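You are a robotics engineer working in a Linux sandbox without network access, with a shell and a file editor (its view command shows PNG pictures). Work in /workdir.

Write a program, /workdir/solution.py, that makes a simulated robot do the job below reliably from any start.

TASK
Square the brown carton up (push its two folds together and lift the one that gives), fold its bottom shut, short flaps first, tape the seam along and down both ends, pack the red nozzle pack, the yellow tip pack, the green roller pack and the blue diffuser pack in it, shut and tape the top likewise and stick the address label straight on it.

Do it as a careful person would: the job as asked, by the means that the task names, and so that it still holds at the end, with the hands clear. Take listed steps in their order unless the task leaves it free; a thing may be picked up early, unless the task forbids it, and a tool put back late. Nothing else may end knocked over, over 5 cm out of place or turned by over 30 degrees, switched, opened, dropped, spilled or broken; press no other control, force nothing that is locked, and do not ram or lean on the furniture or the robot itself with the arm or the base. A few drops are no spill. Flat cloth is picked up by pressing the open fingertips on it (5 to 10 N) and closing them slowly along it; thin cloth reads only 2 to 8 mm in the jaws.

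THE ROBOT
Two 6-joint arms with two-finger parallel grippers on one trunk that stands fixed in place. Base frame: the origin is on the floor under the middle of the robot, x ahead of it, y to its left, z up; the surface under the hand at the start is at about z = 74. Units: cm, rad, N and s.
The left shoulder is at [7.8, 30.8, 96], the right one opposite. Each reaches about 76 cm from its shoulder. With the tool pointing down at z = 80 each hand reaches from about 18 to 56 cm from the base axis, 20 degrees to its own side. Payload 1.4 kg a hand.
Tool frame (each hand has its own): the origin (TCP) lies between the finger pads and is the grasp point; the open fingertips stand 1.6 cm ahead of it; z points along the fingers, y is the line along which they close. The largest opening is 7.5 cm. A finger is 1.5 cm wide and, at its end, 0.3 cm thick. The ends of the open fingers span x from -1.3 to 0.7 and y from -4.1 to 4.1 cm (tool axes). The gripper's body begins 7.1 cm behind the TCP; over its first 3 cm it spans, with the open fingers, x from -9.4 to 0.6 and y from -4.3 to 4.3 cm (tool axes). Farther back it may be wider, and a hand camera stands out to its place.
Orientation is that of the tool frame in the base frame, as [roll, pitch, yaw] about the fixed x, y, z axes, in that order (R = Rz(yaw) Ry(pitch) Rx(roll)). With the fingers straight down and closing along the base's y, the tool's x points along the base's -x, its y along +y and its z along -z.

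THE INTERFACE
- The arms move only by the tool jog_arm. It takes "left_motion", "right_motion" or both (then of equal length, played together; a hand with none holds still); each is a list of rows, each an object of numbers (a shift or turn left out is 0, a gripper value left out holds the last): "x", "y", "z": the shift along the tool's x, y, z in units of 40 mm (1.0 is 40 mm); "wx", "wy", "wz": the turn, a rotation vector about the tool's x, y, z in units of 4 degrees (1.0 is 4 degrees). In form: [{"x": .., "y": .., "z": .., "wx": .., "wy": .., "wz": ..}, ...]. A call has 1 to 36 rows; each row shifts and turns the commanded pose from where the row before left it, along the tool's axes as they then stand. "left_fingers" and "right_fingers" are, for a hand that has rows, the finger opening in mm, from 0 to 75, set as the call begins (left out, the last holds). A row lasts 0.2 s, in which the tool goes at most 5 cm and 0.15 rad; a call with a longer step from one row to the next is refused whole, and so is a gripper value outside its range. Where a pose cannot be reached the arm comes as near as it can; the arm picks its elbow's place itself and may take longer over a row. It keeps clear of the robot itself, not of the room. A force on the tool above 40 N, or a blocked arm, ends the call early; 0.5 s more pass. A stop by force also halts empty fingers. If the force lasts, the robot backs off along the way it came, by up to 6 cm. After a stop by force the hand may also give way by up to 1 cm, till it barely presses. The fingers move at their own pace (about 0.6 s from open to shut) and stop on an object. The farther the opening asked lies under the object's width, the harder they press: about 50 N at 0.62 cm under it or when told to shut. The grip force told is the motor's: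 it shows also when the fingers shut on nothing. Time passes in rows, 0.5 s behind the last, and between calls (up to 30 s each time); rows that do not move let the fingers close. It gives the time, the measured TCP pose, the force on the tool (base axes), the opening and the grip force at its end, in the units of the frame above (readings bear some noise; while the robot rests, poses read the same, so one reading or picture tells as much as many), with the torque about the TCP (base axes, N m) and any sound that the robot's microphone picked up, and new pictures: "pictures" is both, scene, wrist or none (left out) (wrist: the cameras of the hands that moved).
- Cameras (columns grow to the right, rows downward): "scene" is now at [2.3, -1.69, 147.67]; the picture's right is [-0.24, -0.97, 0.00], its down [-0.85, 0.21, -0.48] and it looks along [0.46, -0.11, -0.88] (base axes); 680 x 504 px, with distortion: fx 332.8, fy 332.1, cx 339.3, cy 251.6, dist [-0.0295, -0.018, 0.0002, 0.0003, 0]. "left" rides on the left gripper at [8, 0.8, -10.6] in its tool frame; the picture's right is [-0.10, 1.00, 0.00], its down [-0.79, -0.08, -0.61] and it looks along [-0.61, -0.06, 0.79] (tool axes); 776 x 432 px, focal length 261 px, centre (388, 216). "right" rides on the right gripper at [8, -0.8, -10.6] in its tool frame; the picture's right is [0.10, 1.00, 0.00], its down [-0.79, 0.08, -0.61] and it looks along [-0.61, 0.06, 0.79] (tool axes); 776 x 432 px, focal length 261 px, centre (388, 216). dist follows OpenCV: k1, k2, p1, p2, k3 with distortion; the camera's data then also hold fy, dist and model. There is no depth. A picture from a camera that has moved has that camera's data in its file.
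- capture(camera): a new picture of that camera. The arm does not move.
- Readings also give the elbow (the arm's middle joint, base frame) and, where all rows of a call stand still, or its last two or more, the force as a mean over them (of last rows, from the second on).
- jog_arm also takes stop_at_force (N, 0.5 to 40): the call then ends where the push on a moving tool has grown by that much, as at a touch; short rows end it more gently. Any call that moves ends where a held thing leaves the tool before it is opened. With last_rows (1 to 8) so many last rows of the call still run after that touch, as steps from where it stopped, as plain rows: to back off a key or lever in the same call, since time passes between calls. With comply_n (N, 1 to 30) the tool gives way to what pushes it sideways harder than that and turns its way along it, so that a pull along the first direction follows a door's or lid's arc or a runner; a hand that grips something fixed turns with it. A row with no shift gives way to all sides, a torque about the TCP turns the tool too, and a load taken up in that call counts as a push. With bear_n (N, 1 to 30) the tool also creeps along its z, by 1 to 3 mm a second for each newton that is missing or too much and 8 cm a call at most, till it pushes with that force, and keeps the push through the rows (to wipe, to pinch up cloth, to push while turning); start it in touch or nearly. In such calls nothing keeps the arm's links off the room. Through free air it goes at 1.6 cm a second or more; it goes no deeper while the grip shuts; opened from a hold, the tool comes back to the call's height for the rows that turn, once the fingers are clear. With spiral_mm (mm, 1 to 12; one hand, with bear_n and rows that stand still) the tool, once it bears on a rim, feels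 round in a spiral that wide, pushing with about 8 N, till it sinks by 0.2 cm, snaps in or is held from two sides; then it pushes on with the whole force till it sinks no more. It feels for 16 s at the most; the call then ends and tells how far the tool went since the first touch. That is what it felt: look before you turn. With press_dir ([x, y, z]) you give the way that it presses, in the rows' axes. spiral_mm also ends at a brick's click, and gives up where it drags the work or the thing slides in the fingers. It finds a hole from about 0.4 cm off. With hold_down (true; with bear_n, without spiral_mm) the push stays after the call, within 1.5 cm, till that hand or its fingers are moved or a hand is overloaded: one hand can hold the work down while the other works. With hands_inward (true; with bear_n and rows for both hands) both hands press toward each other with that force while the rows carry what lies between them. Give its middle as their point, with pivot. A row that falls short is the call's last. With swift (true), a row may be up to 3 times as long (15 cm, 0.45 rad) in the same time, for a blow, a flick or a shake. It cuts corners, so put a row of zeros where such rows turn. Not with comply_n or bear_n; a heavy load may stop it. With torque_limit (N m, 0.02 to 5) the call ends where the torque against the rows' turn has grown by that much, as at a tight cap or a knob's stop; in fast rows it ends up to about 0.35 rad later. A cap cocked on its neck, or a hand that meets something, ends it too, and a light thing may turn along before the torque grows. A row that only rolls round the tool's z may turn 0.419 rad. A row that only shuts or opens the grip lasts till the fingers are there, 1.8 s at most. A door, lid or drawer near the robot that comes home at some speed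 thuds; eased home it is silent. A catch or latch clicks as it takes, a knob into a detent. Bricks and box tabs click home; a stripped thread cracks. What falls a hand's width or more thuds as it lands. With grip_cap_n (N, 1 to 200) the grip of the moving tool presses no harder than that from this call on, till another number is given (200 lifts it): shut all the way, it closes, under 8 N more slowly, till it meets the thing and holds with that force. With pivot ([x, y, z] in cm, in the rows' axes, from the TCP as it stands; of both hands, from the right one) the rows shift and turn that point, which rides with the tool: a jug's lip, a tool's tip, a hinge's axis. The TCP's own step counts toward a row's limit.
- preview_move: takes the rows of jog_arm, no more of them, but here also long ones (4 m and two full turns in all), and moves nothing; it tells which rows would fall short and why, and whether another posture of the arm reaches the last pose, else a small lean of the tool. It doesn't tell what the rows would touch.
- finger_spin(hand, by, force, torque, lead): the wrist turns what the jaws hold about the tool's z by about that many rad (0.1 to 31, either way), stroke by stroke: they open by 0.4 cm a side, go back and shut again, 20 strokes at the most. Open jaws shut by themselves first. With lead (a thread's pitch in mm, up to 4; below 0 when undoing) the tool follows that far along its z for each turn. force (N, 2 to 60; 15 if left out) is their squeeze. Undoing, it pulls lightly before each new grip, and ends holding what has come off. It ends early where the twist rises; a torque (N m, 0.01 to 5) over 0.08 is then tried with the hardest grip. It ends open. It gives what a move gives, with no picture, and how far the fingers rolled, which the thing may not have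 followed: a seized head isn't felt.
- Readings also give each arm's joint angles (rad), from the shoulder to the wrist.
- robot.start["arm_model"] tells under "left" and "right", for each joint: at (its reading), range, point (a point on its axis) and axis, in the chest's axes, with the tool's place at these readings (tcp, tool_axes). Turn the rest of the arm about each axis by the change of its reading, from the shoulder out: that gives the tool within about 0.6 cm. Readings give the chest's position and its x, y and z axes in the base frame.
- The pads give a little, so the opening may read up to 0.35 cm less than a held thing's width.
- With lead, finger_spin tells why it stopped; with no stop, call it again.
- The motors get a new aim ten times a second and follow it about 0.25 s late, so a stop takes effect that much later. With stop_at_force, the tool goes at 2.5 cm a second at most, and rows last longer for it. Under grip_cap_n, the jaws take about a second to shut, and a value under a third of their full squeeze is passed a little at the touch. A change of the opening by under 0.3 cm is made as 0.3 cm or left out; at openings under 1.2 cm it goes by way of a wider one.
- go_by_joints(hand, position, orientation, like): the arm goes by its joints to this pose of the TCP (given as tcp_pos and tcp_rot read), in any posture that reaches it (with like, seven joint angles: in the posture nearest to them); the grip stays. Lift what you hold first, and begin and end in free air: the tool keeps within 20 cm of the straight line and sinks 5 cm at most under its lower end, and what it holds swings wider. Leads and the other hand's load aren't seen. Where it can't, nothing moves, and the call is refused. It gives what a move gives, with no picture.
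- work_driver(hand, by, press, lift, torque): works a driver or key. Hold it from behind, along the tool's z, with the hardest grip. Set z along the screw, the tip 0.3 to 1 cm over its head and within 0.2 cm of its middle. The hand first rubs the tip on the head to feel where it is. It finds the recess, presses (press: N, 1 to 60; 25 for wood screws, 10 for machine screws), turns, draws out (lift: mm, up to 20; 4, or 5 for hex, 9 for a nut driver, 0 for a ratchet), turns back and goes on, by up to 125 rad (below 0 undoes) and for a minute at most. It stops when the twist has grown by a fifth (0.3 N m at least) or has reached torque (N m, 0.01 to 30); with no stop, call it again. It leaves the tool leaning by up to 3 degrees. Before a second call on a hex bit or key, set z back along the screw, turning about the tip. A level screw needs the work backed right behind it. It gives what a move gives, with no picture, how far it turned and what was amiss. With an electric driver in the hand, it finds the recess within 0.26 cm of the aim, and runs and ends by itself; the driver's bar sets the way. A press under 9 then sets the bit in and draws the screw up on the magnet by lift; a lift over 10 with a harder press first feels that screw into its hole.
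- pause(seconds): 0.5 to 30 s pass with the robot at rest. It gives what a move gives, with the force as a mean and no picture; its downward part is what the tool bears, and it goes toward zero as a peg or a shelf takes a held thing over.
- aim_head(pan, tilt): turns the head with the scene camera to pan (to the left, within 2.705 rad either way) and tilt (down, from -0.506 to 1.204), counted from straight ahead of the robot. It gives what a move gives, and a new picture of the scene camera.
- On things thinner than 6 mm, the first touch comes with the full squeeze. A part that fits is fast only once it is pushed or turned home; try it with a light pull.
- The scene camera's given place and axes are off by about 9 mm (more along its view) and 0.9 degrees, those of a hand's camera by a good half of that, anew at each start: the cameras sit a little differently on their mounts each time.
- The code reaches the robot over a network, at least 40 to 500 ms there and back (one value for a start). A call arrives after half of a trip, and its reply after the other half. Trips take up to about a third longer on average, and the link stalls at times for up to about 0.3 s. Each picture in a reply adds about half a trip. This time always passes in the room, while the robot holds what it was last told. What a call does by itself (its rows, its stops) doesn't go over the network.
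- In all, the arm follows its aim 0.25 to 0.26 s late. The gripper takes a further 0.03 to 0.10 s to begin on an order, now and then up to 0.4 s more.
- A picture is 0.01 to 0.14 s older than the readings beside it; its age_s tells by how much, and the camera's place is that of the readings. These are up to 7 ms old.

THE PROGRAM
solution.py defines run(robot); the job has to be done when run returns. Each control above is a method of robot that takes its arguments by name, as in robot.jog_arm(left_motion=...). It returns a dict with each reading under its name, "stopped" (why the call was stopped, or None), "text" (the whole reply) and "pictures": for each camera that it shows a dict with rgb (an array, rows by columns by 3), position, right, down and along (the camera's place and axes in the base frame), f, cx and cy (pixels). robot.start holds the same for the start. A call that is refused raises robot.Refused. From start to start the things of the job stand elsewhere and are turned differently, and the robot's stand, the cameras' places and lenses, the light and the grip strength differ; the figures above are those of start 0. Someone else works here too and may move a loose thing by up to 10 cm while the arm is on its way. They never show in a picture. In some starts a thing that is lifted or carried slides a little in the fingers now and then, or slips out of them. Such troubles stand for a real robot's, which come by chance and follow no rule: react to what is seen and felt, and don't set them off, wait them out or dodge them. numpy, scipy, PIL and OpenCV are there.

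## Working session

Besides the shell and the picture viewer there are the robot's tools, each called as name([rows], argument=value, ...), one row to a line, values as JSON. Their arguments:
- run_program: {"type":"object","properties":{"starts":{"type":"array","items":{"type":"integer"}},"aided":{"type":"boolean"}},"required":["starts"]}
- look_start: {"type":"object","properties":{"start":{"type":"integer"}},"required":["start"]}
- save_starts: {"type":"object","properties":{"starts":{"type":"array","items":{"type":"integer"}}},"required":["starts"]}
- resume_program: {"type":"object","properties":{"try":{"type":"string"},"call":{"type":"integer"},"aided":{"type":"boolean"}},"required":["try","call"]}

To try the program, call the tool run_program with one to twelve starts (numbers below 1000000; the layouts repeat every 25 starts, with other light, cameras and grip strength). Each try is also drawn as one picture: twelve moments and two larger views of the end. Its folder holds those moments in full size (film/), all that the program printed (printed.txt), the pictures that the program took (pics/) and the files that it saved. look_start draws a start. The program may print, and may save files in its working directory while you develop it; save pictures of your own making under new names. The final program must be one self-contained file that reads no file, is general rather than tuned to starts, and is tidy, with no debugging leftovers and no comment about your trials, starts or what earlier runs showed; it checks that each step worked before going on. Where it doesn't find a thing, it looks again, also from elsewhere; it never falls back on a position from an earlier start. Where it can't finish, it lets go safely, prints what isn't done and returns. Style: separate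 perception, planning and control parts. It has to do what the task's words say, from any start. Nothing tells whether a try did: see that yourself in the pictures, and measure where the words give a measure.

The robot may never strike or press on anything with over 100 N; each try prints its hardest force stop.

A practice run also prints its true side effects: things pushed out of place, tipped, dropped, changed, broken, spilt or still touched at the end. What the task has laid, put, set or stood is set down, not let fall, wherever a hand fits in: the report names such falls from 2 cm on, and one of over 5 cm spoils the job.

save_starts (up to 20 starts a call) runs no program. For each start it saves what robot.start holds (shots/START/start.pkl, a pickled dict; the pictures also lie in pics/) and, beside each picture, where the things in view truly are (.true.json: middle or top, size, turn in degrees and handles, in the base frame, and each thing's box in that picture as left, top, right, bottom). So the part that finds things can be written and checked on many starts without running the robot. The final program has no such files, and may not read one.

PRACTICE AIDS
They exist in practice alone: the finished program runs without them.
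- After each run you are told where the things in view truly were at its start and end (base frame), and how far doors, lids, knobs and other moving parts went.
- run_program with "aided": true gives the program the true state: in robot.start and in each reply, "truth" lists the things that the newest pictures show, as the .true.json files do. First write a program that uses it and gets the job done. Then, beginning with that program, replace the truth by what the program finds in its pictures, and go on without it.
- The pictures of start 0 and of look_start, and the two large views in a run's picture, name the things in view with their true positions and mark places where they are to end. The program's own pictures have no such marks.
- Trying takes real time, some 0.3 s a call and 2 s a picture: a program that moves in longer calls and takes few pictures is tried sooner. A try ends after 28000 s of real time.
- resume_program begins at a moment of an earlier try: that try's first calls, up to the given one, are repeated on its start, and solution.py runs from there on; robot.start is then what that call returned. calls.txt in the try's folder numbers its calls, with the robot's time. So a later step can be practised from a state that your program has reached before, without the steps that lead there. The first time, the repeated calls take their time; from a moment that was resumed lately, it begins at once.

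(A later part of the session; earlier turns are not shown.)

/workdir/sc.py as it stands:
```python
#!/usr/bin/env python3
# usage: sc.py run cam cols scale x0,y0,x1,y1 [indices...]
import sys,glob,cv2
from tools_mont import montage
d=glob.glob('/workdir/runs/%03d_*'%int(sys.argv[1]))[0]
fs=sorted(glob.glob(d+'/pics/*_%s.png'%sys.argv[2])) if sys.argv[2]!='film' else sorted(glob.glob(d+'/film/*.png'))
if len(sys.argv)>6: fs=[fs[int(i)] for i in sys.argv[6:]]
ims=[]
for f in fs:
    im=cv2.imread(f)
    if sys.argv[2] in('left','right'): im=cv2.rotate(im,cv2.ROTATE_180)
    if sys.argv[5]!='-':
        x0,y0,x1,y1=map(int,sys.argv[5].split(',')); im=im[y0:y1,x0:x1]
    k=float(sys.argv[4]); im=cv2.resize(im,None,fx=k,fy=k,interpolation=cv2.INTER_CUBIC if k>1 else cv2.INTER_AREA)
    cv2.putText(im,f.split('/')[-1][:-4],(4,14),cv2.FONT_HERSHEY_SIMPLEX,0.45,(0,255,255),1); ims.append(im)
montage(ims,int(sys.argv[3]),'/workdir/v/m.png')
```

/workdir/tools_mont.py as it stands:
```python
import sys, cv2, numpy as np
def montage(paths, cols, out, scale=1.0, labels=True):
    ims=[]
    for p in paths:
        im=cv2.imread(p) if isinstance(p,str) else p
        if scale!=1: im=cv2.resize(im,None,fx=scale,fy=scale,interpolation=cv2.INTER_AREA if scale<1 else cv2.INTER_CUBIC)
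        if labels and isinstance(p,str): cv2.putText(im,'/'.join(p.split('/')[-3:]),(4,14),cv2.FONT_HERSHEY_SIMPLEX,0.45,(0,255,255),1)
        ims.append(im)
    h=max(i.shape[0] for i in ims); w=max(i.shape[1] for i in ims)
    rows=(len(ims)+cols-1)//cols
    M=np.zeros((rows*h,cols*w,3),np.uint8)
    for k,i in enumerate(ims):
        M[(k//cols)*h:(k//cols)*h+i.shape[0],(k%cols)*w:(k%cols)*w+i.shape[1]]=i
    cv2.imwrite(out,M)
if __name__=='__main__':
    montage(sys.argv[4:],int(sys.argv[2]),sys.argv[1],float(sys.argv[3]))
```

```bash
cd /workdir && head -n -14 runs/069_start5/printed.txt | cut -c1-210 | sed 's/bB=90 //; s/fB=90 //; s/lB=90 //; s/rB=90 //; s/79.2 79.2 //'; ./sc.py 69 scene 4 1.5 220,150,470,360 -32 -29 -26 -22 -11 -10 -9 -1
```

```text
{'yellow tip pack': [56.4, 34.1, 75.4], 'green roller pack': [36.5, 44.6, 75.6], 'red nozzle pack': [46.7, 44.9, 75.5], 'blue diffuser pack': [55.5, 44.7, 75.5]}
red nozzle pack [8.0, 5.4, 3.0] 0.1 22 2.0
#11 l [49.3 45.  76.3] e [-0.4  0.1 -0.1] [0. 0. 0.] F [ 0.9  0.7 -0.5] g 5.51 
room [4.7, 1.7, 0.3, 0.3] 0.08311120280001205
#18 l [41.2 -5.4 78.3] e [-0.1 -0.2  0.7] [-0. -0.  0.] F [ 2.7 -1.9  2.6] g 5.4 
[40.6, -1.7, 76.8] 8 [43.85 -3.2  74.  ]
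[40.4, -1.8, 76.1] 3 -83.0 [43.35 -3.2  74.  ]
yellow tip pack [6.2, 4.2, 2.8] 0.1 22 -1.0
#28 l [57.9 34.3 76.1] e [-0.3  0.1 -0.2] [0. 0. 0.] F [-2.2  0.   0.7] g 4.29 
room [4.7, 1.8, 0.1, 0.1] 0.12658811309818377
#34 l [47.2 -5.1 77.6] e [-0.1 -0.1  0. ] [-0.  0.  0.] F [-0.3  0.4  1.2] g 4.18 
[46.9, -2.6, 76.5] 14 [43.45 -3.05 74.  ]
[47.1, -2.6, 75.9] 3 -85.0 [43.55 -3.05 74.  ]
green roller pack [4.6, 4.6, 3.2] 0.1 22 3.0
green roller pack [4.6, 4.6, 3.2] 0.1 22 4.0
#46 l [41.8 37.2 76.2] e [-0.2  0.  -0.2] [0. 0. 0.] F [-0.7  0.   0.3] g 4.74 
room [4.7, 1.8, 0.5, 0.3] 0.10918619564274223
#54 l [40.5 -4.9 80.7] e [-0.2 -0.1  0.1] [-0. -0.  0.] F [ 4.9 -2.6  0.6] g 4.59 
[40.2, -3.4, 79.6] 12 [43.55 -3.05 74.  ]
[40.0, -3.3, 79.1] 3 95.0 [43.25 -3.1  74.  ]
blue diffuser pack [7.2, 3.6, 3.0] 0.1 22 5.0
#64 l [57.3 45.  75.9] e [-0.4  0.3 -0.3] [0. 0. 0.] F [ 1.5  0.1 -0.4] g 3.55 
room [4.7, 1.8, 0.4, 0.3] 0.13702674157185335
#70 l [47.3 -4.6 80.6] e [0.  0.3 0.2] [-0. -1.  0.] F [ 1.  -0.5  1.1] g 3.55 
[46.9, -2.0, 80.2] 15 [43.25 -3.1  74.  ]
[47.1, -1.8, 78.9] 3 96.0 [43.25 -3.1  74.  ]
82 in [50.9, -3.2, 79.2] 0.0 90 th 91.5 lT=115 rT=144 [44.6  1.5 81.8] [-0.2  4.1 -7.6] [ 43.  -10.4  79.4] [ 0.2 -2.1 -3.1]
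85 settled [50.9, -3.2, 79.2] 0.0 90 th 91.5 lT=117 rT=145 [44.2  0.9 81. ] [ -0.    7.1 -14.9] [ 43.1 -10.2  79.1] [ 0.1 -1.6 -0.1]
[43.23  3.62 79.3 ] [ 43.23 -10.02  79.3 ]
88 rest 15 [50.8, -1.5, 79.2] 2.0 90 th 91.5 lT=99 rT=94 [42.8  5.7 88.6] [-0.6  1.1  2.4] [ 43.1 -12.3  88.9] [ 0.2 -0.1  0.7]
94 right a0 [50.7, -1.6, 79.2] 2.0 90 th 91.5 fT=9 lT=99 rT=94 [35.  -2.9 82.9] [ 2.8 -1.6 -2.4] [51.8 -1.2 90.1] [-2.4 -0.1 -0.7]
96 right a15 [50.7, -1.6, 79.2] 2.0 90 th 91.5 fT=26 lT=99 rT=94 [35.1 -2.8 82.8] [ 4.5 -0.9 -1.4] [49.3 -1.3 89.5] [-4.   0.3 -1.9]
98 right a30 [50.7, -1.6, 79.3] 2.0 90 th 91.5 fT=38 lT=99 rT=94 [35.1 -2.8 82.8] [ 4.8 -0.8 -1.2] [47.8 -1.4 88.6] [-4.9 -0.5 -2.5]
100 right a45 [50.7, -1.6, 79.2] 2.0 90 th 91.5 fT=50 lT=99 rT=94 [35.1 -2.8 82.8] [ 4.7 -0.8 -1.2] [46.9 -1.4 87.7] [-6.6 -0.9 -3.9]
102 right a60 [50.7, -1.6, 79.2] 2.0 90 th 91.5 fT=85 lT=99 rT=94 [35.  -2.9 82.8] [ 3.7 -1.  -1.4] [44.  -1.6 85.4] [-2.8  0.3 -5.3]
104 right a75 [50.7, -1.6, 79.2] 2.0 90 th 91.5 fT=90 lT=99 rT=94 [35.  -3.  82.6] [ 1.  -0.  -0.2] [43.9 -1.7 84.7] [ 0.   1.4 -8.7]
106 right a90 [50.7, -1.6, 79.2] 2.0 90 th 91.5 fT=91 lT=99 rT=97 [34.8 -2.9 82.5] [ 0.2 -0.6 -0.4] [44.1 -1.9 84.5] [  5.5   5.1 -17. ]
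109 rest [50.7, -1.6, 79.2] 2.0 90 th 91.5 fT=53 lT=99 rT=94 [32.7 -3.  82.2] [-1.3  0.6  1.8] [49.8 -1.  90.9] [ 0.6  0.5 -0.8]
114 left a0 [50.4, -1.8, 79.2] 1.0 90 th 91.5 fT=53 lT=99 rT=94 [35.1 -2.4 89.7] [0.4 0.2 0.2] [52.1 -0.2 82.5] [-2.  -0.4 -1. ]
116 left a15 [50.4, -1.8, 79.2] 1.0 90 th 91.5 bT=15 fT=53 lT=99 rT=94 [36.5 -2.2 89.6] [ 5.3 -0.  -1.3] [51.8 -0.2 82.6] [-4.7  0.4 -1.7]
118 left a30 [50.4, -1.8, 79.2] 1.0 90 th 91.5 bT=32 fT=53 lT=99 rT=94 [37.9 -2.2 88.9] [ 5.4  0.6 -2.4] [51.7 -0.2 82.6] [-4.9  0.6 -1.9]
120 left a45 [50.4, -1.8, 79.2] 1.0 90 th 91.5 bT=47 fT=53 lT=99 rT=94 [38.8 -2.2 88.1] [ 5.6  0.1 -5.1] [51.7 -0.2 82.7] [-3.7  0.9 -2.1]
122 left a60 [50.4, -1.8, 79.2] 1.0 90 th 91.5 bT=67 fT=53 lT=99 rT=94 [39.6 -2.2 86.9] [ 4.5  0.3 -6.5] [51.8 -0.2 82.7] [-2.5  0.8 -2. ]
124 left a75 [50.4, -1.8, 79.2] 1.0 90 th 91.5 bT=87 fT=53 lT=99 rT=94 [39.9 -2.3 85.4] [ 2.4  0.3 -6.8] [51.8 -0.2 82.7] [-0.9  1.  -2. ]
126 left a90 [50.4, -1.8, 79.2] 1.0 90 th 91.5 bT=91 fT=53 lT=99 rT=94 [39.6 -2.4 85. ] [  3.4  -3.5 -15.4] [52.  -0.2 82.7] [ 0.5  1.  -1.5]
129 rest [50.4, -1.8, 79.2] 1.0 90 th 91.5 bT=53 fT=53 lT=99 rT=94 [36.  -2.5 90.4] [-0.6  0.8  0.8] [53.5 -0.  82.3] [-0.   0.1 -0.4]
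left (np.float64(0.128), 0.17, 2.3, Hold(pitch=0, lean=40))
right (np.float64(0.008999999999999998), 0.08, 1.2, Hold(pitch=40, lean=24))
137 shifted [49.8, -0.8, 79.2] 52.0 90 th 91.5 bT=53 fT=53 lT=99 rT=94 [31.3  1.1 79.2] [-0.3 -0.1 -0. ] [ 56.2 -14.9  79.5] [-0.1  0.3  0.4]
141 hold 3 [49.8, -0.8, 79.2] 52.0 90 th 91.5 bT=69 fT=69 lT=99 rT=94 [41.7 -4.3 86.8] [ 0.8 -1.  -7.1] [ 56.3 -15.   79.5] [-0.   0.3  0.2]
143 hold 1.5 [49.8, -0.8, 79.2] 52.0 90 th 91.4 bT=87 fT=90 lT=99 rT=94 [41.4 -4.3 85. ] [  1.2  -0.9 -15. ] [ 56.3 -15.   79.5] [-0.   0.3  0.3]
145 hold 0.3 [49.8, -0.8, 79.2] 52.0 90 th 91.5 bT=90 fT=90 lT=99 rT=94 [41.  -4.  84.1] [  2.5  -2.4 -24. ] [ 56.3 -15.   79.5] [-0.   0.3  0.2]
147 narrow [49.8, -0.8, 79.2] 52.0 90 th 91.5 bT=91 fT=90 lT=99 rT=94 [41.7 -3.5 84.1] [  1.5  -2.4 -23.2] [ 56.3 -15.   79.5] [-0.   0.3  0.3]
gun [54.8, -40.6, 76.9] 40.0 turn 0
#152 r [ 51.8 -45.8  76.1] e [ 0.5 -0.2  0.3] [-0. -1. -0.] F [ 0.7 -1.   0.4] g 2.18 
{'name': 'red tape gun', 'centre': [52.9, -40.3, 83.8], 'size': [30.7, 12.5, 5.8], 'yaw': 44.0, 'tilt': 5, 'foot_top_z': [79.4, 88.2], 'handles': [[47.3, -48.0, 84.5]]}
157 ready true [  0.8 -17.    5.8] off [ 0.6 -1.3 -0.4] lam -6 roll -2 yaw 1 box [45.  -6.8] -38.0 90 bT=91 fT=90 F [ 0.5 -0.3 -1.3]  
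161 -14.0 3.9 (0, 0) true [  0.2 -14.1   4.2] off [ 0.6 -1.2 -0.4] lam -7 roll -2 yaw 1 box [45.  -6.8] -38.0 90 bT=91 fT=90 F [ 1.5 -0.1 -0.7]  
163 -12.6 3.9 (5, 0) true [ -0.5 -12.6   4.5] off [ 0.5 -1.8 -0.4] lam -7 roll -2 yaw 1 box [45.  -6.8] -38.0 90 bT=91 fT=90 F [ 1.4  4.6 -1.2]  rip
165 -12.6 9.9 (4, 0) true [ -0.5 -12.6   9.6] off [ 0.4 -1.8 -0.6] lam -6 roll -2 yaw 0 box [45.  -6.8] -38.0 90 bT=91 fT=90 F [-0.2  3.8  0.4]  snap, rip, rip
167 -12.6 10.4 (3.5, 0) true [  0.3 -11.1  11.6] off [ 0.6 -1.4 -0.3] lam -7 roll -3 yaw 1 box [45.  -6.8] -38.0 90 bT=91 fT=90 F [ 0.1  2.8 -1.6]  rip
169 -10.0 11.6 (0, -5) true [-0.6 -8.5 11.6] off [ 0.5 -1.2 -0.3] lam -8 roll -1 yaw 1 box [45.  -6.8] -38.0 90 bT=91 fT=90 F [ 0.5 -0.6 -5.4]  rip
171 -7.0 11.6 (0, -6) true [-0.1 -7.9 11.7] off [ 0.5 -1.5 -0.1] lam -0 roll -1 yaw 0 box [45.  -6.8] -38.0 90 bT=91 fT=90 F [ 0.5  0.3 -5.7]  
173 -4.0 11.6 (0, -6) true [-0.2 -4.5 11.6] off [ 0.4 -1.5 -0. ] lam 5 roll -1 yaw 0 box [45.  -6.8] -38.0 90 bT=91 fT=90 F [ 0.4  0.1 -5.8]  rip
177 0.0 11.6 (0, -6) true [-0.9  0.5 11.6] off [ 0.6 -1.5  0.3] lam 19 roll -0 yaw 1 box [45.  -6.8] -38.0 90 bT=91 fT=90 F [ 0.7 -0.4 -5.9]  rip, rip, rip
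179 4.0 11.6 (0, -6) true [-0.8  4.  11.6] off [ 0.5 -1.4  0.9] lam 39 roll 1 yaw 1 box [45.  -6.8] -38.0 90 bT=91 fT=90 F [ 0.2 -0.5 -5.1]  rip, rip
181 7.5 11.6 (0, -6) true [ 0.3  7.6 11.6] off [ 0.6 -1.2  1.3] lam 57 roll 0 yaw 1 box [45.  -6.8] -38.0 90 bT=91 fT=90 F [ 1.4 -1.3 -5.9]  rip, rip
hold (np.float64(4.5), 0.22, 3.5, -3, 50, -100)
```

View /workdir/v/m.png

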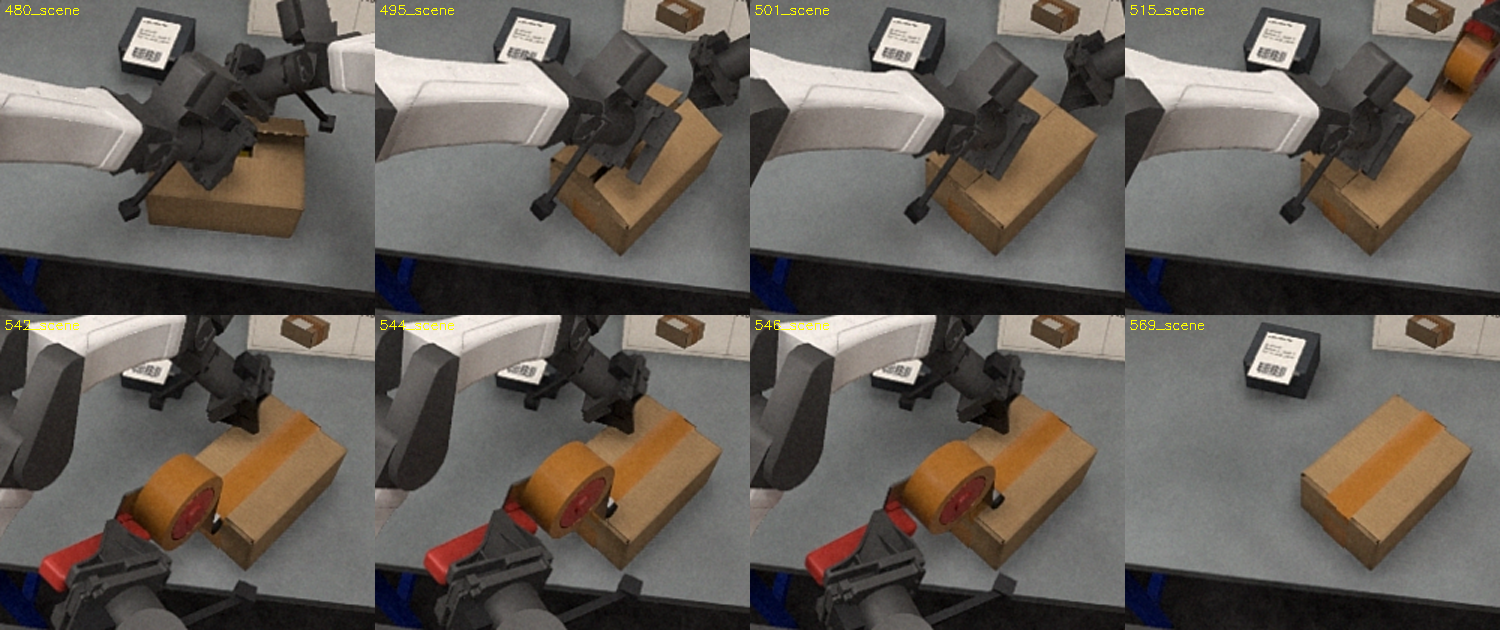

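```bash
cd /workdir && ls && wc -l src/*.py dev/*.py && cat src/a_geometry.py
```

```text
aims.py
dev
dry.py
mk.sh
pics
runs
sc.py
shots
solution.py
src
stack.py
start0
tools_mont.py
v
   181 src/a_geometry.py
   101 src/c_planning.py
   103 src/d_control.py
    30 dev/cam.py
   263 dev/ctl0.py
    26 dev/e1.py
    39 dev/e10.py
    31 dev/e11.py
     5 dev/e12.py
    33 dev/e13.py
     5 dev/e14.py
    21 dev/e15.py
     4 dev/e16.py
    12 dev/e17.py
    24 dev/e18.py
    31 dev/e19.py
    18 dev/e2.py
    26 dev/e20.py
    20 dev/e21.py
     9 dev/e22.py
    14 dev/e23.py
    16 dev/e24.py
    33 dev/e25.py
    11 dev/e26.py
    21 dev/e27.py
    28 dev/e3.py
    33 dev/e4.py
    19 dev/e5.py
     7 dev/e6.py
    15 dev/e7.py
    30 dev/e8.py
     2 dev/e9.py
    15 dev/force.py
    60 dev/kin.py
     8 dev/last.py
    10 dev/list.py
    36 dev/off.py
    15 dev/p5.py
    22 dev/reach1.py
    15 dev/reach2.py
    13 dev/reach3.py
    17 dev/reach4.py
    27 dev/reach5.py
    11 dev/reach6.py
    16 dev/reach7.py
    67 dev/rig.py
    54 dev/s_clamp.py
   150 dev/s_fold.py
    45 dev/s_pack.py
    45 dev/s_pinch.py
    58 dev/s_roll.py
    62 dev/s_roll2.py
    65 dev/s_tape.py
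    14 dev/survey.py
     6 dev/t1.py
    13 dev/top.py
  2055 total
import math
import re
from collections import namedtuple

import cv2
import numpy as np
from scipy import optimize
from scipy.spatial.transform import Rotation

# =====================================================================================================================
# Geometry: frames, the arms' kinematics and the sizes of the things. Lengths are in cm, angles in degrees unless said.
# =====================================================================================================================

AHEAD, LEFT, UP = np.eye(3)
TABLE = 74.0
SIDES = ("left", "right")
INWARD = {"left": -1.0, "right": 1.0}

Pose = namedtuple("Pose", "p R")
Block = namedtuple("Block", "centre R half")


def vec(*values):
    return np.array(values, float)


def norm(v):
    return float(np.linalg.norm(v))


def unit(v):
    return np.asarray(v, float) / norm(v)


def sin(angle):
    return math.sin(math.radians(angle))


def cos(angle):
    return math.cos(math.radians(angle))


def wrap(angle, period=360.0):
    return (angle + period / 2) % period - period / 2


def rot_x(angle):
    c, s = cos(angle), sin(angle)
    return np.array([[1, 0, 0], [0, c, -s], [0, s, c]])


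def rot_y(angle):
    c, s = cos(angle), sin(angle)
    return np.array([[c, 0, s], [0, 1, 0], [-s, 0, c]])


def rot_z(angle):
    c, s = cos(angle), sin(angle)
    return np.array([[c, -s, 0], [s, c, 0], [0, 0, 1]])


def turn_of(R):
    """The rotation vector (rad) of a rotation matrix."""
    return cv2.Rodrigues(np.asarray(R, float))[0].ravel()


def turned_by(w):
    """The rotation matrix of a rotation vector (rad)."""
    return cv2.Rodrigues(np.asarray(w, float))[0]


def angle_between(Ra, Rb):
    return math.degrees(math.acos(np.clip((np.trace(Ra.T @ Rb) - 1) / 2, -1, 1)))


def pointing(pitch, yaw=0.0, roll=0.0):
    """Tool axes with the fingers down, then leaning forward by pitch and to the left by roll, then turned by yaw."""
    return rot_z(yaw) @ rot_x(roll) @ rot_y(-pitch) @ np.diag([-1.0, 1.0, -1.0])


def tool_axes(z, x):
    """Tool axes with the fingers along z and the camera's side towards x."""
    z = unit(z)
    x = unit(x - z * np.dot(x, z))
    return np.column_stack([x, np.cross(z, x), z])


TIP = vec(0.0, 0.0, 1.6)


def placing(point, R, offset=TIP):
    """The tool pose that puts a point of the hand (offset, in tool axes) on a point of the room."""
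    return Pose(point - R @ offset, R)


def shifted(pose, shift):
    return Pose(pose.p + shift, pose.R)


def between(a, b, t):
    return Pose(a.p + (b.p - a.p) * t, a.R @ turned_by(turn_of(a.R.T @ b.R) * t))


# An arm's links, its joints' limits (rad) and their stiffness (N m / rad).
SHOULDER = {side: vec(6.01, -30.0 * INWARD[side], 96.02) for side in SIDES}
SHOULDER_OUT, UPPER_ARM, FOREARM, FOREARM_BEND, WRIST_LINK, HAND_LINK, HAND_CRANK = 2.0, 26.4, 25.225, 0.24, 7.39, 16.64, 4.4
JOINT_LOW = vec(-2.583, -1.536, 0.035, -1.536, 0.035, -2.059)
JOINT_HIGH = vec(3.019, 2.059, 3.054, 1.536, 3.107, 2.059)
JOINT_STIFFNESS = vec(80, 80, 80, 10, 10, 10)
CAMERA_HEAD = vec(8.3, 0.8, -11.2)
STAND_FRONT, STAND_TOP = 16.0, 85.5


def solve_joints(side, pose):
    """The joint angles for a tool pose, and by how much (rad) the tightest joint stays within its limits."""
    m = INWARD[side]
    wrist = pose.p - HAND_LINK * pose.R[:, 2] - HAND_CRANK * pose.R[:, 0] - SHOULDER[side]
    pan = math.atan2(wrist[1], wrist[0])
    local = rot_z(-math.degrees(pan)) @ pose.R
    bend = math.asin(min(1.0, max(-1.0, -local[1, 2])))
    pitch = (math.atan2(local[0, 2], local[2, 2]) + 1.0) % (2 * math.pi) - 1.0
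    roll = math.atan2(local[1, 0], local[1, 1])
    out = math.hypot(wrist[0], wrist[1]) - SHOULDER_OUT - WRIST_LINK * math.sin(pitch)
    high = wrist[2] - WRIST_LINK * math.cos(pitch)
    span = math.hypot(out, high)
    elbow = math.acos(min(1.0, max(-1.0, (span ** 2 - UPPER_ARM ** 2 - FOREARM ** 2) / (2 * UPPER_ARM * FOREARM))))
    lift = math.atan2(out, high) - math.atan2(FOREARM * math.sin(elbow), UPPER_ARM + FOREARM * math.cos(elbow))
    q = vec(m * pan, lift, elbow + FOREARM_BEND, pitch - lift - elbow - FOREARM_BEND, math.pi / 2 + m * bend, m * roll)
    return q, min((q - JOINT_LOW).min(), (JOINT_HIGH - q).min(), (UPPER_ARM + FOREARM - span) / 12.0)


def arm_chain(side, q):
    """For joint angles: the places and axes of the six joints, and the tool pose."""
    m = INWARD[side]
    plane = rot_z(math.degrees(m * q[0]))
    pitch = q[1] + q[2] + q[3]
    places = [SHOULDER[side], SHOULDER[side] + SHOULDER_OUT * plane[:, 0]]
    for length, angle in ((UPPER_ARM, q[1]), (FOREARM, q[1] + q[2] - FOREARM_BEND), (WRIST_LINK, pitch)):
        places.append(places[-1] + length * (math.sin(angle) * plane[:, 0] + math.cos(angle) * UP))
    wrist = plane @ rot_y(math.degrees(pitch))
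    R = wrist @ rot_x(math.degrees(m * (q[4] - math.pi / 2))) @ rot_z(math.degrees(m * q[5]))
    axes = [m * UP, plane[:, 1], plane[:, 1], plane[:, 1], m * wrist[:, 0], m * R[:, 2]]
    tool = Pose(places[4] + HAND_LINK * R[:, 2] + HAND_CRANK * R[:, 0], R)
    return np.array(places + [places[4]]), np.array(axes), tool


def reach_margin(side, *poses):
    """How well the arm reaches all these poses, with its camera clear of the stand and the table; below zero it cannot."""
    least = np.inf
    for pose in poses:
        x, _, z = pose.p + pose.R @ (CAMERA_HEAD * vec(1, -INWARD[side], 1))
        room = min(math.hypot(max(x - STAND_FRONT, 0), max(z - STAND_TOP, 0)) - 3.0, z - TABLE - 3.5)
        least = min(least, solve_joints(side, pose)[1], room / 12.0)
    return least


def within_reach(side, pose):
    """The pose itself, or the one that the arm comes to with its joints held just within their limits."""
    q, margin = solve_joints(side, pose)
    if margin > 0.01:
        return pose
    q[2] = max(q[2], FOREARM_BEND + 0.12)
    return arm_chain(side, np.clip(q, JOINT_LOW + 0.012, JOINT_HIGH - 0.012))[2]


def bearing(side, pose, point, force):
    """The command under which the soft arm stands at a pose while the hand exerts a force (N) at a point."""
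    q = solve_joints(side, pose)[0]
    places, axes, _ = arm_chain(side, q)
    torques = np.einsum("ij,ij->i", np.cross((point - places) / 100.0, force), axes)
    tool, moved = arm_chain(side, q)[2], arm_chain(side, q + torques / JOINT_STIFFNESS)[2]
    return Pose(pose.p + moved.p - tool.p, moved.R @ tool.R.T @ pose.R)


def exerted(side, aim, pose, point):
    """The force (N) that a hand exerts at a point, told by how far its joints have given way; the wrist rubs least."""
    q = solve_joints(side, pose)[0]
    places, axes, _ = arm_chain(side, q)
    weights = vec(1, 1, 1, 8, 8, 8)
    levers = np.cross(axes, (point - places) / 100.0) * weights[:, None]
    return np.linalg.lstsq(levers, (solve_joints(side, aim)[0] - q) * JOINT_STIFFNESS * weights, rcond=None)[0]
```

```bash
cd /workdir && cat src/c_planning.py src/d_control.py
```

```text
# =====================================================================================================================
# Planning: what the hands would hit, and ways and holds that keep clear of it.
# =====================================================================================================================

def hand_balls(side, opening):
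    """Balls (x, y, z, radius in tool axes) that cover the fingers, the gripper's body and the hand camera."""
    balls = []
    for back in np.linspace(0.0, 8.7, 7):
        for x in np.linspace(0.6, -0.7 - back, 2 + int(back / 2)):
            for y in (opening / 2, opening / 2 + min(0.3 + 0.25 * back, 2.2)):
                balls += [(x, y, 1.6 - back, 0.0), (x, -y, 1.6 - back, 0.0)]
    balls += [(x, y, -8.6, 1.5) for x in (-8.0, -5.6, -3.2, -0.8) for y in (-3.0, 0.0, 3.0)]
    balls += [(-HAND_CRANK, 0.0, z, 3.3) for z in (-11.5, -14.0, -16.6)]
    y = -0.8 * INWARD[side]
    return np.array(balls + [(2.0, y, -11.5, 1.0), (4.5, y, -11.5, 1.0), (8.3, y, -11.2, 2.0)])


def arm_balls(side, pose, hand):
    """Balls (x, y, z, radius in the room) that cover a hand at a pose and its arm up to the elbow."""
    places, axes, _ = arm_chain(side, solve_joints(side, pose)[0])
    elbow, wrist, bend = places[2:5]
    links = [np.r_[wrist + (elbow - wrist) * t, 4.0] for t in (0.0, 0.25, 0.5, 0.75, 1.0)]
    links += [np.r_[point - 5.5 * INWARD[side] * axes[4], 3.5] for point in (bend, (bend + wrist) / 2)]
    return np.vstack([np.column_stack([pose.p + hand[:, :3] @ pose.R.T, hand[:, 3]]), links])


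def block(centre, yaw, size):
    return Block(np.asarray(centre, float), rot_z(yaw), np.asarray(size, float) / 2)


def clearance(balls, blocks):
    """The least distance between balls and blocks; below zero they overlap."""
    least = np.inf
    for centre, R, half in blocks:
        beyond = np.abs((balls[:, :3] - centre) @ R) - half
        distance = np.linalg.norm(np.maximum(beyond, 0), axis=1) + np.minimum(beyond.max(axis=1), 0)
        least = min(least, (distance - balls[:, 3]).min())
    return least


def ball_clearance(a, b):
    a, b = a[a[:, 3] > 0], b[::2]
    return (np.linalg.norm(a[:, None, :3] - b[None, :, :3], axis=2) - a[:, None, 3] - b[None, :, 3]).min()


TABLE_BLOCK = block((70.0, 0.0, TABLE - 10.0), 0.0, (110.0, 200.0, 20.0))
ROBOT_BLOCKS = [block((0.0, 0.0, STAND_TOP - 20.0), 0.0, (2 * STAND_FRONT + 1.0, 95.0, 41.0)),
                block((-2.5, 0.0, 120.0), 0.0, (12.0, 12.0, 70.0))]


def joint_line(a, b):
    count = int(np.abs((b - a) * (12, 12, 8, 8, 8, 8)).max()) + 1
    return [a + (b - a) * (k + 1) / count for k in range(count)]


def plan_travel(side, start, goal, hand, blocks, other_arm, keep=3.0):
    """Tool poses from start to goal that keep clear of the blocks and the other arm, or None."""
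    blocks = blocks + [TABLE_BLOCK] + ROBOT_BLOCKS

    def room(pose):
        balls = arm_balls(side, pose, hand)
        return min(clearance(balls, blocks), ball_clearance(balls, other_arm) - 1.0)

    ends = [(pose, room(pose)) for pose in (start, goal)]

    def free(a, b):
        for q in joint_line(a, b):
            pose = arm_chain(side, q)[2]
            need = min([keep] + [at - 0.2 + 0.2 * norm(pose.p - end.p) for end, at in ends])
            if room(pose) < need:
                return False
        return True

    random = np.random.default_rng(0)
    first, last = (np.clip(solve_joints(side, pose)[0], JOINT_LOW, JOINT_HIGH) for pose in (start, goal))
    trees = [[first]], [[last]]
    way = [first, last] if free(first, last) else None
    for attempt in range(600):
        if way:
            break
        grown, facing = trees[attempt % 2], trees[1 - attempt % 2]
        branch = grown[random.integers(len(grown))]
        pose = arm_chain(side, branch[-1])[2]
        step = (5 * UP - 4 * pose.R[:, 2]) * random.uniform(0, 2) + random.normal(0, 4, 3)
        q, margin = solve_joints(side, Pose(pose.p + step, turned_by(random.normal(0, 0.2, 3)) @ pose.R))
        if margin < 0.05 or not free(branch[-1], q):
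            continue
        grown.append(branch + [q])
        nearest = min(facing, key=lambda b: norm(b[-1] - q))
        if free(q, nearest[-1]):
            way = (grown[-1] + nearest[::-1])[::1 - 2 * (attempt % 2)]
    if not way:
        return None
    joints, at = [], 0
    while at < len(way) - 1:
        far = next(k for k in range(len(way) - 1, at, -1) if k == at + 1 or free(way[at], way[k]))
        joints += joint_line(way[at], way[far])
        at = far
    return [arm_chain(side, q)[2] for q in joints[:-1]] + [goal]


# =====================================================================================================================
# Control: moving the soft arms.
# =====================================================================================================================

class Trouble(Exception):
    """A step did not work."""


class Arms:
    """Keeps the commanded pose of both hands and turns tool poses into the robot's rows."""

    def __init__(self, robot):
        self.robot = robot
        self.reply = robot.start
        self.aim = {side: self.pose(side) for side in SIDES}
        self.load = {side: np.zeros((0, 4)) for side in SIDES}

    def pose(self, side):
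        turn = Rotation.from_euler("xyz", self.reply[side + "_tcp_rot"]).as_matrix()
        return Pose(np.array(self.reply[side + "_tcp_pos"], float), turn)

    def point(self, side, offset=TIP):
        p, R = self.pose(side)
        return p + R @ offset

    def opening(self, side):
        return float(self.reply[side + "_finger_gap"])

    def force(self, side):
        return np.array(self.reply[side + "_contact_force"], float)

    def hand(self, side, opening=None):
        return np.vstack([hand_balls(side, self.opening(side) if opening is None else opening), self.load[side]])

    def balls(self, side):
        return arm_balls(side, self.pose(side), self.hand(side))

    def send(self, paths, fingers, options):
        """One call of the robot. Returns whether it ran to its end."""
        call = dict(options)
        ways = {side: [self.aim[side]] + path for side, path in paths.items()}
        for side, way in ways.items():
            steps = [np.r_[a.R.T @ (b.p - a.p), np.degrees(turn_of(a.R.T @ b.R))] / 4.0 for a, b in zip(way, way[1:])]
            call[side + "_motion"] = [dict(zip(("x", "y", "z", "wx", "wy", "wz"), map(float, step))) for step in steps]
        call.update({side + "_fingers": float(np.clip(10 * value, 0, 75)) for side, value in fingers.items()})
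        self.reply = self.robot.jog_arm(**call)
        short = re.search(r"out of reach.*?row (\d+).*?short by ([\d.]+) cm and ([\d.]+) rad", self.reply["text"])
        for side, way in ways.items():
            if self.reply["stopped"]:
                self.aim[side] = self.pose(side)
            elif short:
                a, b = way[int(short[1]) - 1], way[int(short[1])]
                missing = (float(short[2]) + 20 * float(short[3])) / (norm(b.p - a.p) + 20 * norm(turn_of(a.R.T @ b.R)) + 1e-6)
                self.aim[side] = between(b, a, min(missing, 1.0))
            else:
                self.aim[side] = way[-1]
        return not self.reply["stopped"] and not short

    def move(self, goals, step=3.0, turn=7.0, fingers=None, wait=0, **options):
        """Moves hands in step along straight lines through their goals, at most step cm and turn degrees a row."""
        goals = {side: goal if isinstance(goal, list) else [goal] for side, goal in goals.items()}
        at = {side: self.aim[side] for side in goals}
        paths = {side: [] for side in goals}
        for k in range(max(map(len, goals.values()))):
            to = {side: within_reach(side, goal[min(k, len(goal) - 1)]) for side, goal in goals.items()}
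            count = 1 + int(max(max(norm(to[s].p - at[s].p) / step, angle_between(at[s].R, to[s].R) / turn) for s in to))
            for side in to:
                paths[side] += [between(at[side], to[side], (i + 1) / count) for i in range(count)]
            at = to
        paths = {side: path + path[-1:] * wait for side, path in paths.items()}
        for first in range(0, len(paths[side]), 36):
            if not self.send({side: path[first:first + 36] for side, path in paths.items()}, fingers or {}, options):
                return False
        return True

    def grip(self, side, opening, **options):
        return self.move({side: self.aim[side]}, fingers={side: opening}, wait=3, **options)

    def settle(self, goals, within=0.25, tries=3):
        """Takes out what the hands lag behind their goals in free air."""
        for _ in range(tries):
            again = {}
            for side, goal in goals.items():
                now, aim = self.pose(side), self.aim[side]
                if norm(goal.p - now.p) > within:
                    again[side] = Pose(aim.p + np.clip(goal.p - now.p, -1, 1), between(now, goal, 0.7).R @ now.R.T @ aim.R)
            if not again:
                break
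            self.move(again, step=1.0, turn=3.0)

    def travel(self, side, goal, blocks, opening=None, keep=3.0):
        """Brings a hand to a pose by a way that keeps clear of the blocks and the other arm."""
        hand = self.hand(side, max(self.opening(side), opening or 0.0))
        way = plan_travel(side, self.aim[side], goal, hand, blocks, self.balls(SIDES[side == "left"]), keep)
        if way is None:
            raise Trouble(f"no free way for the {side} hand")
        if not self.move({side: way}, step=4.8, turn=8.2, fingers=None if opening is None else {side: opening}):
            raise Trouble(f"the {side} hand was stopped on its way")

    def pause(self, seconds):
        self.reply = self.robot.pause(seconds=seconds)
```

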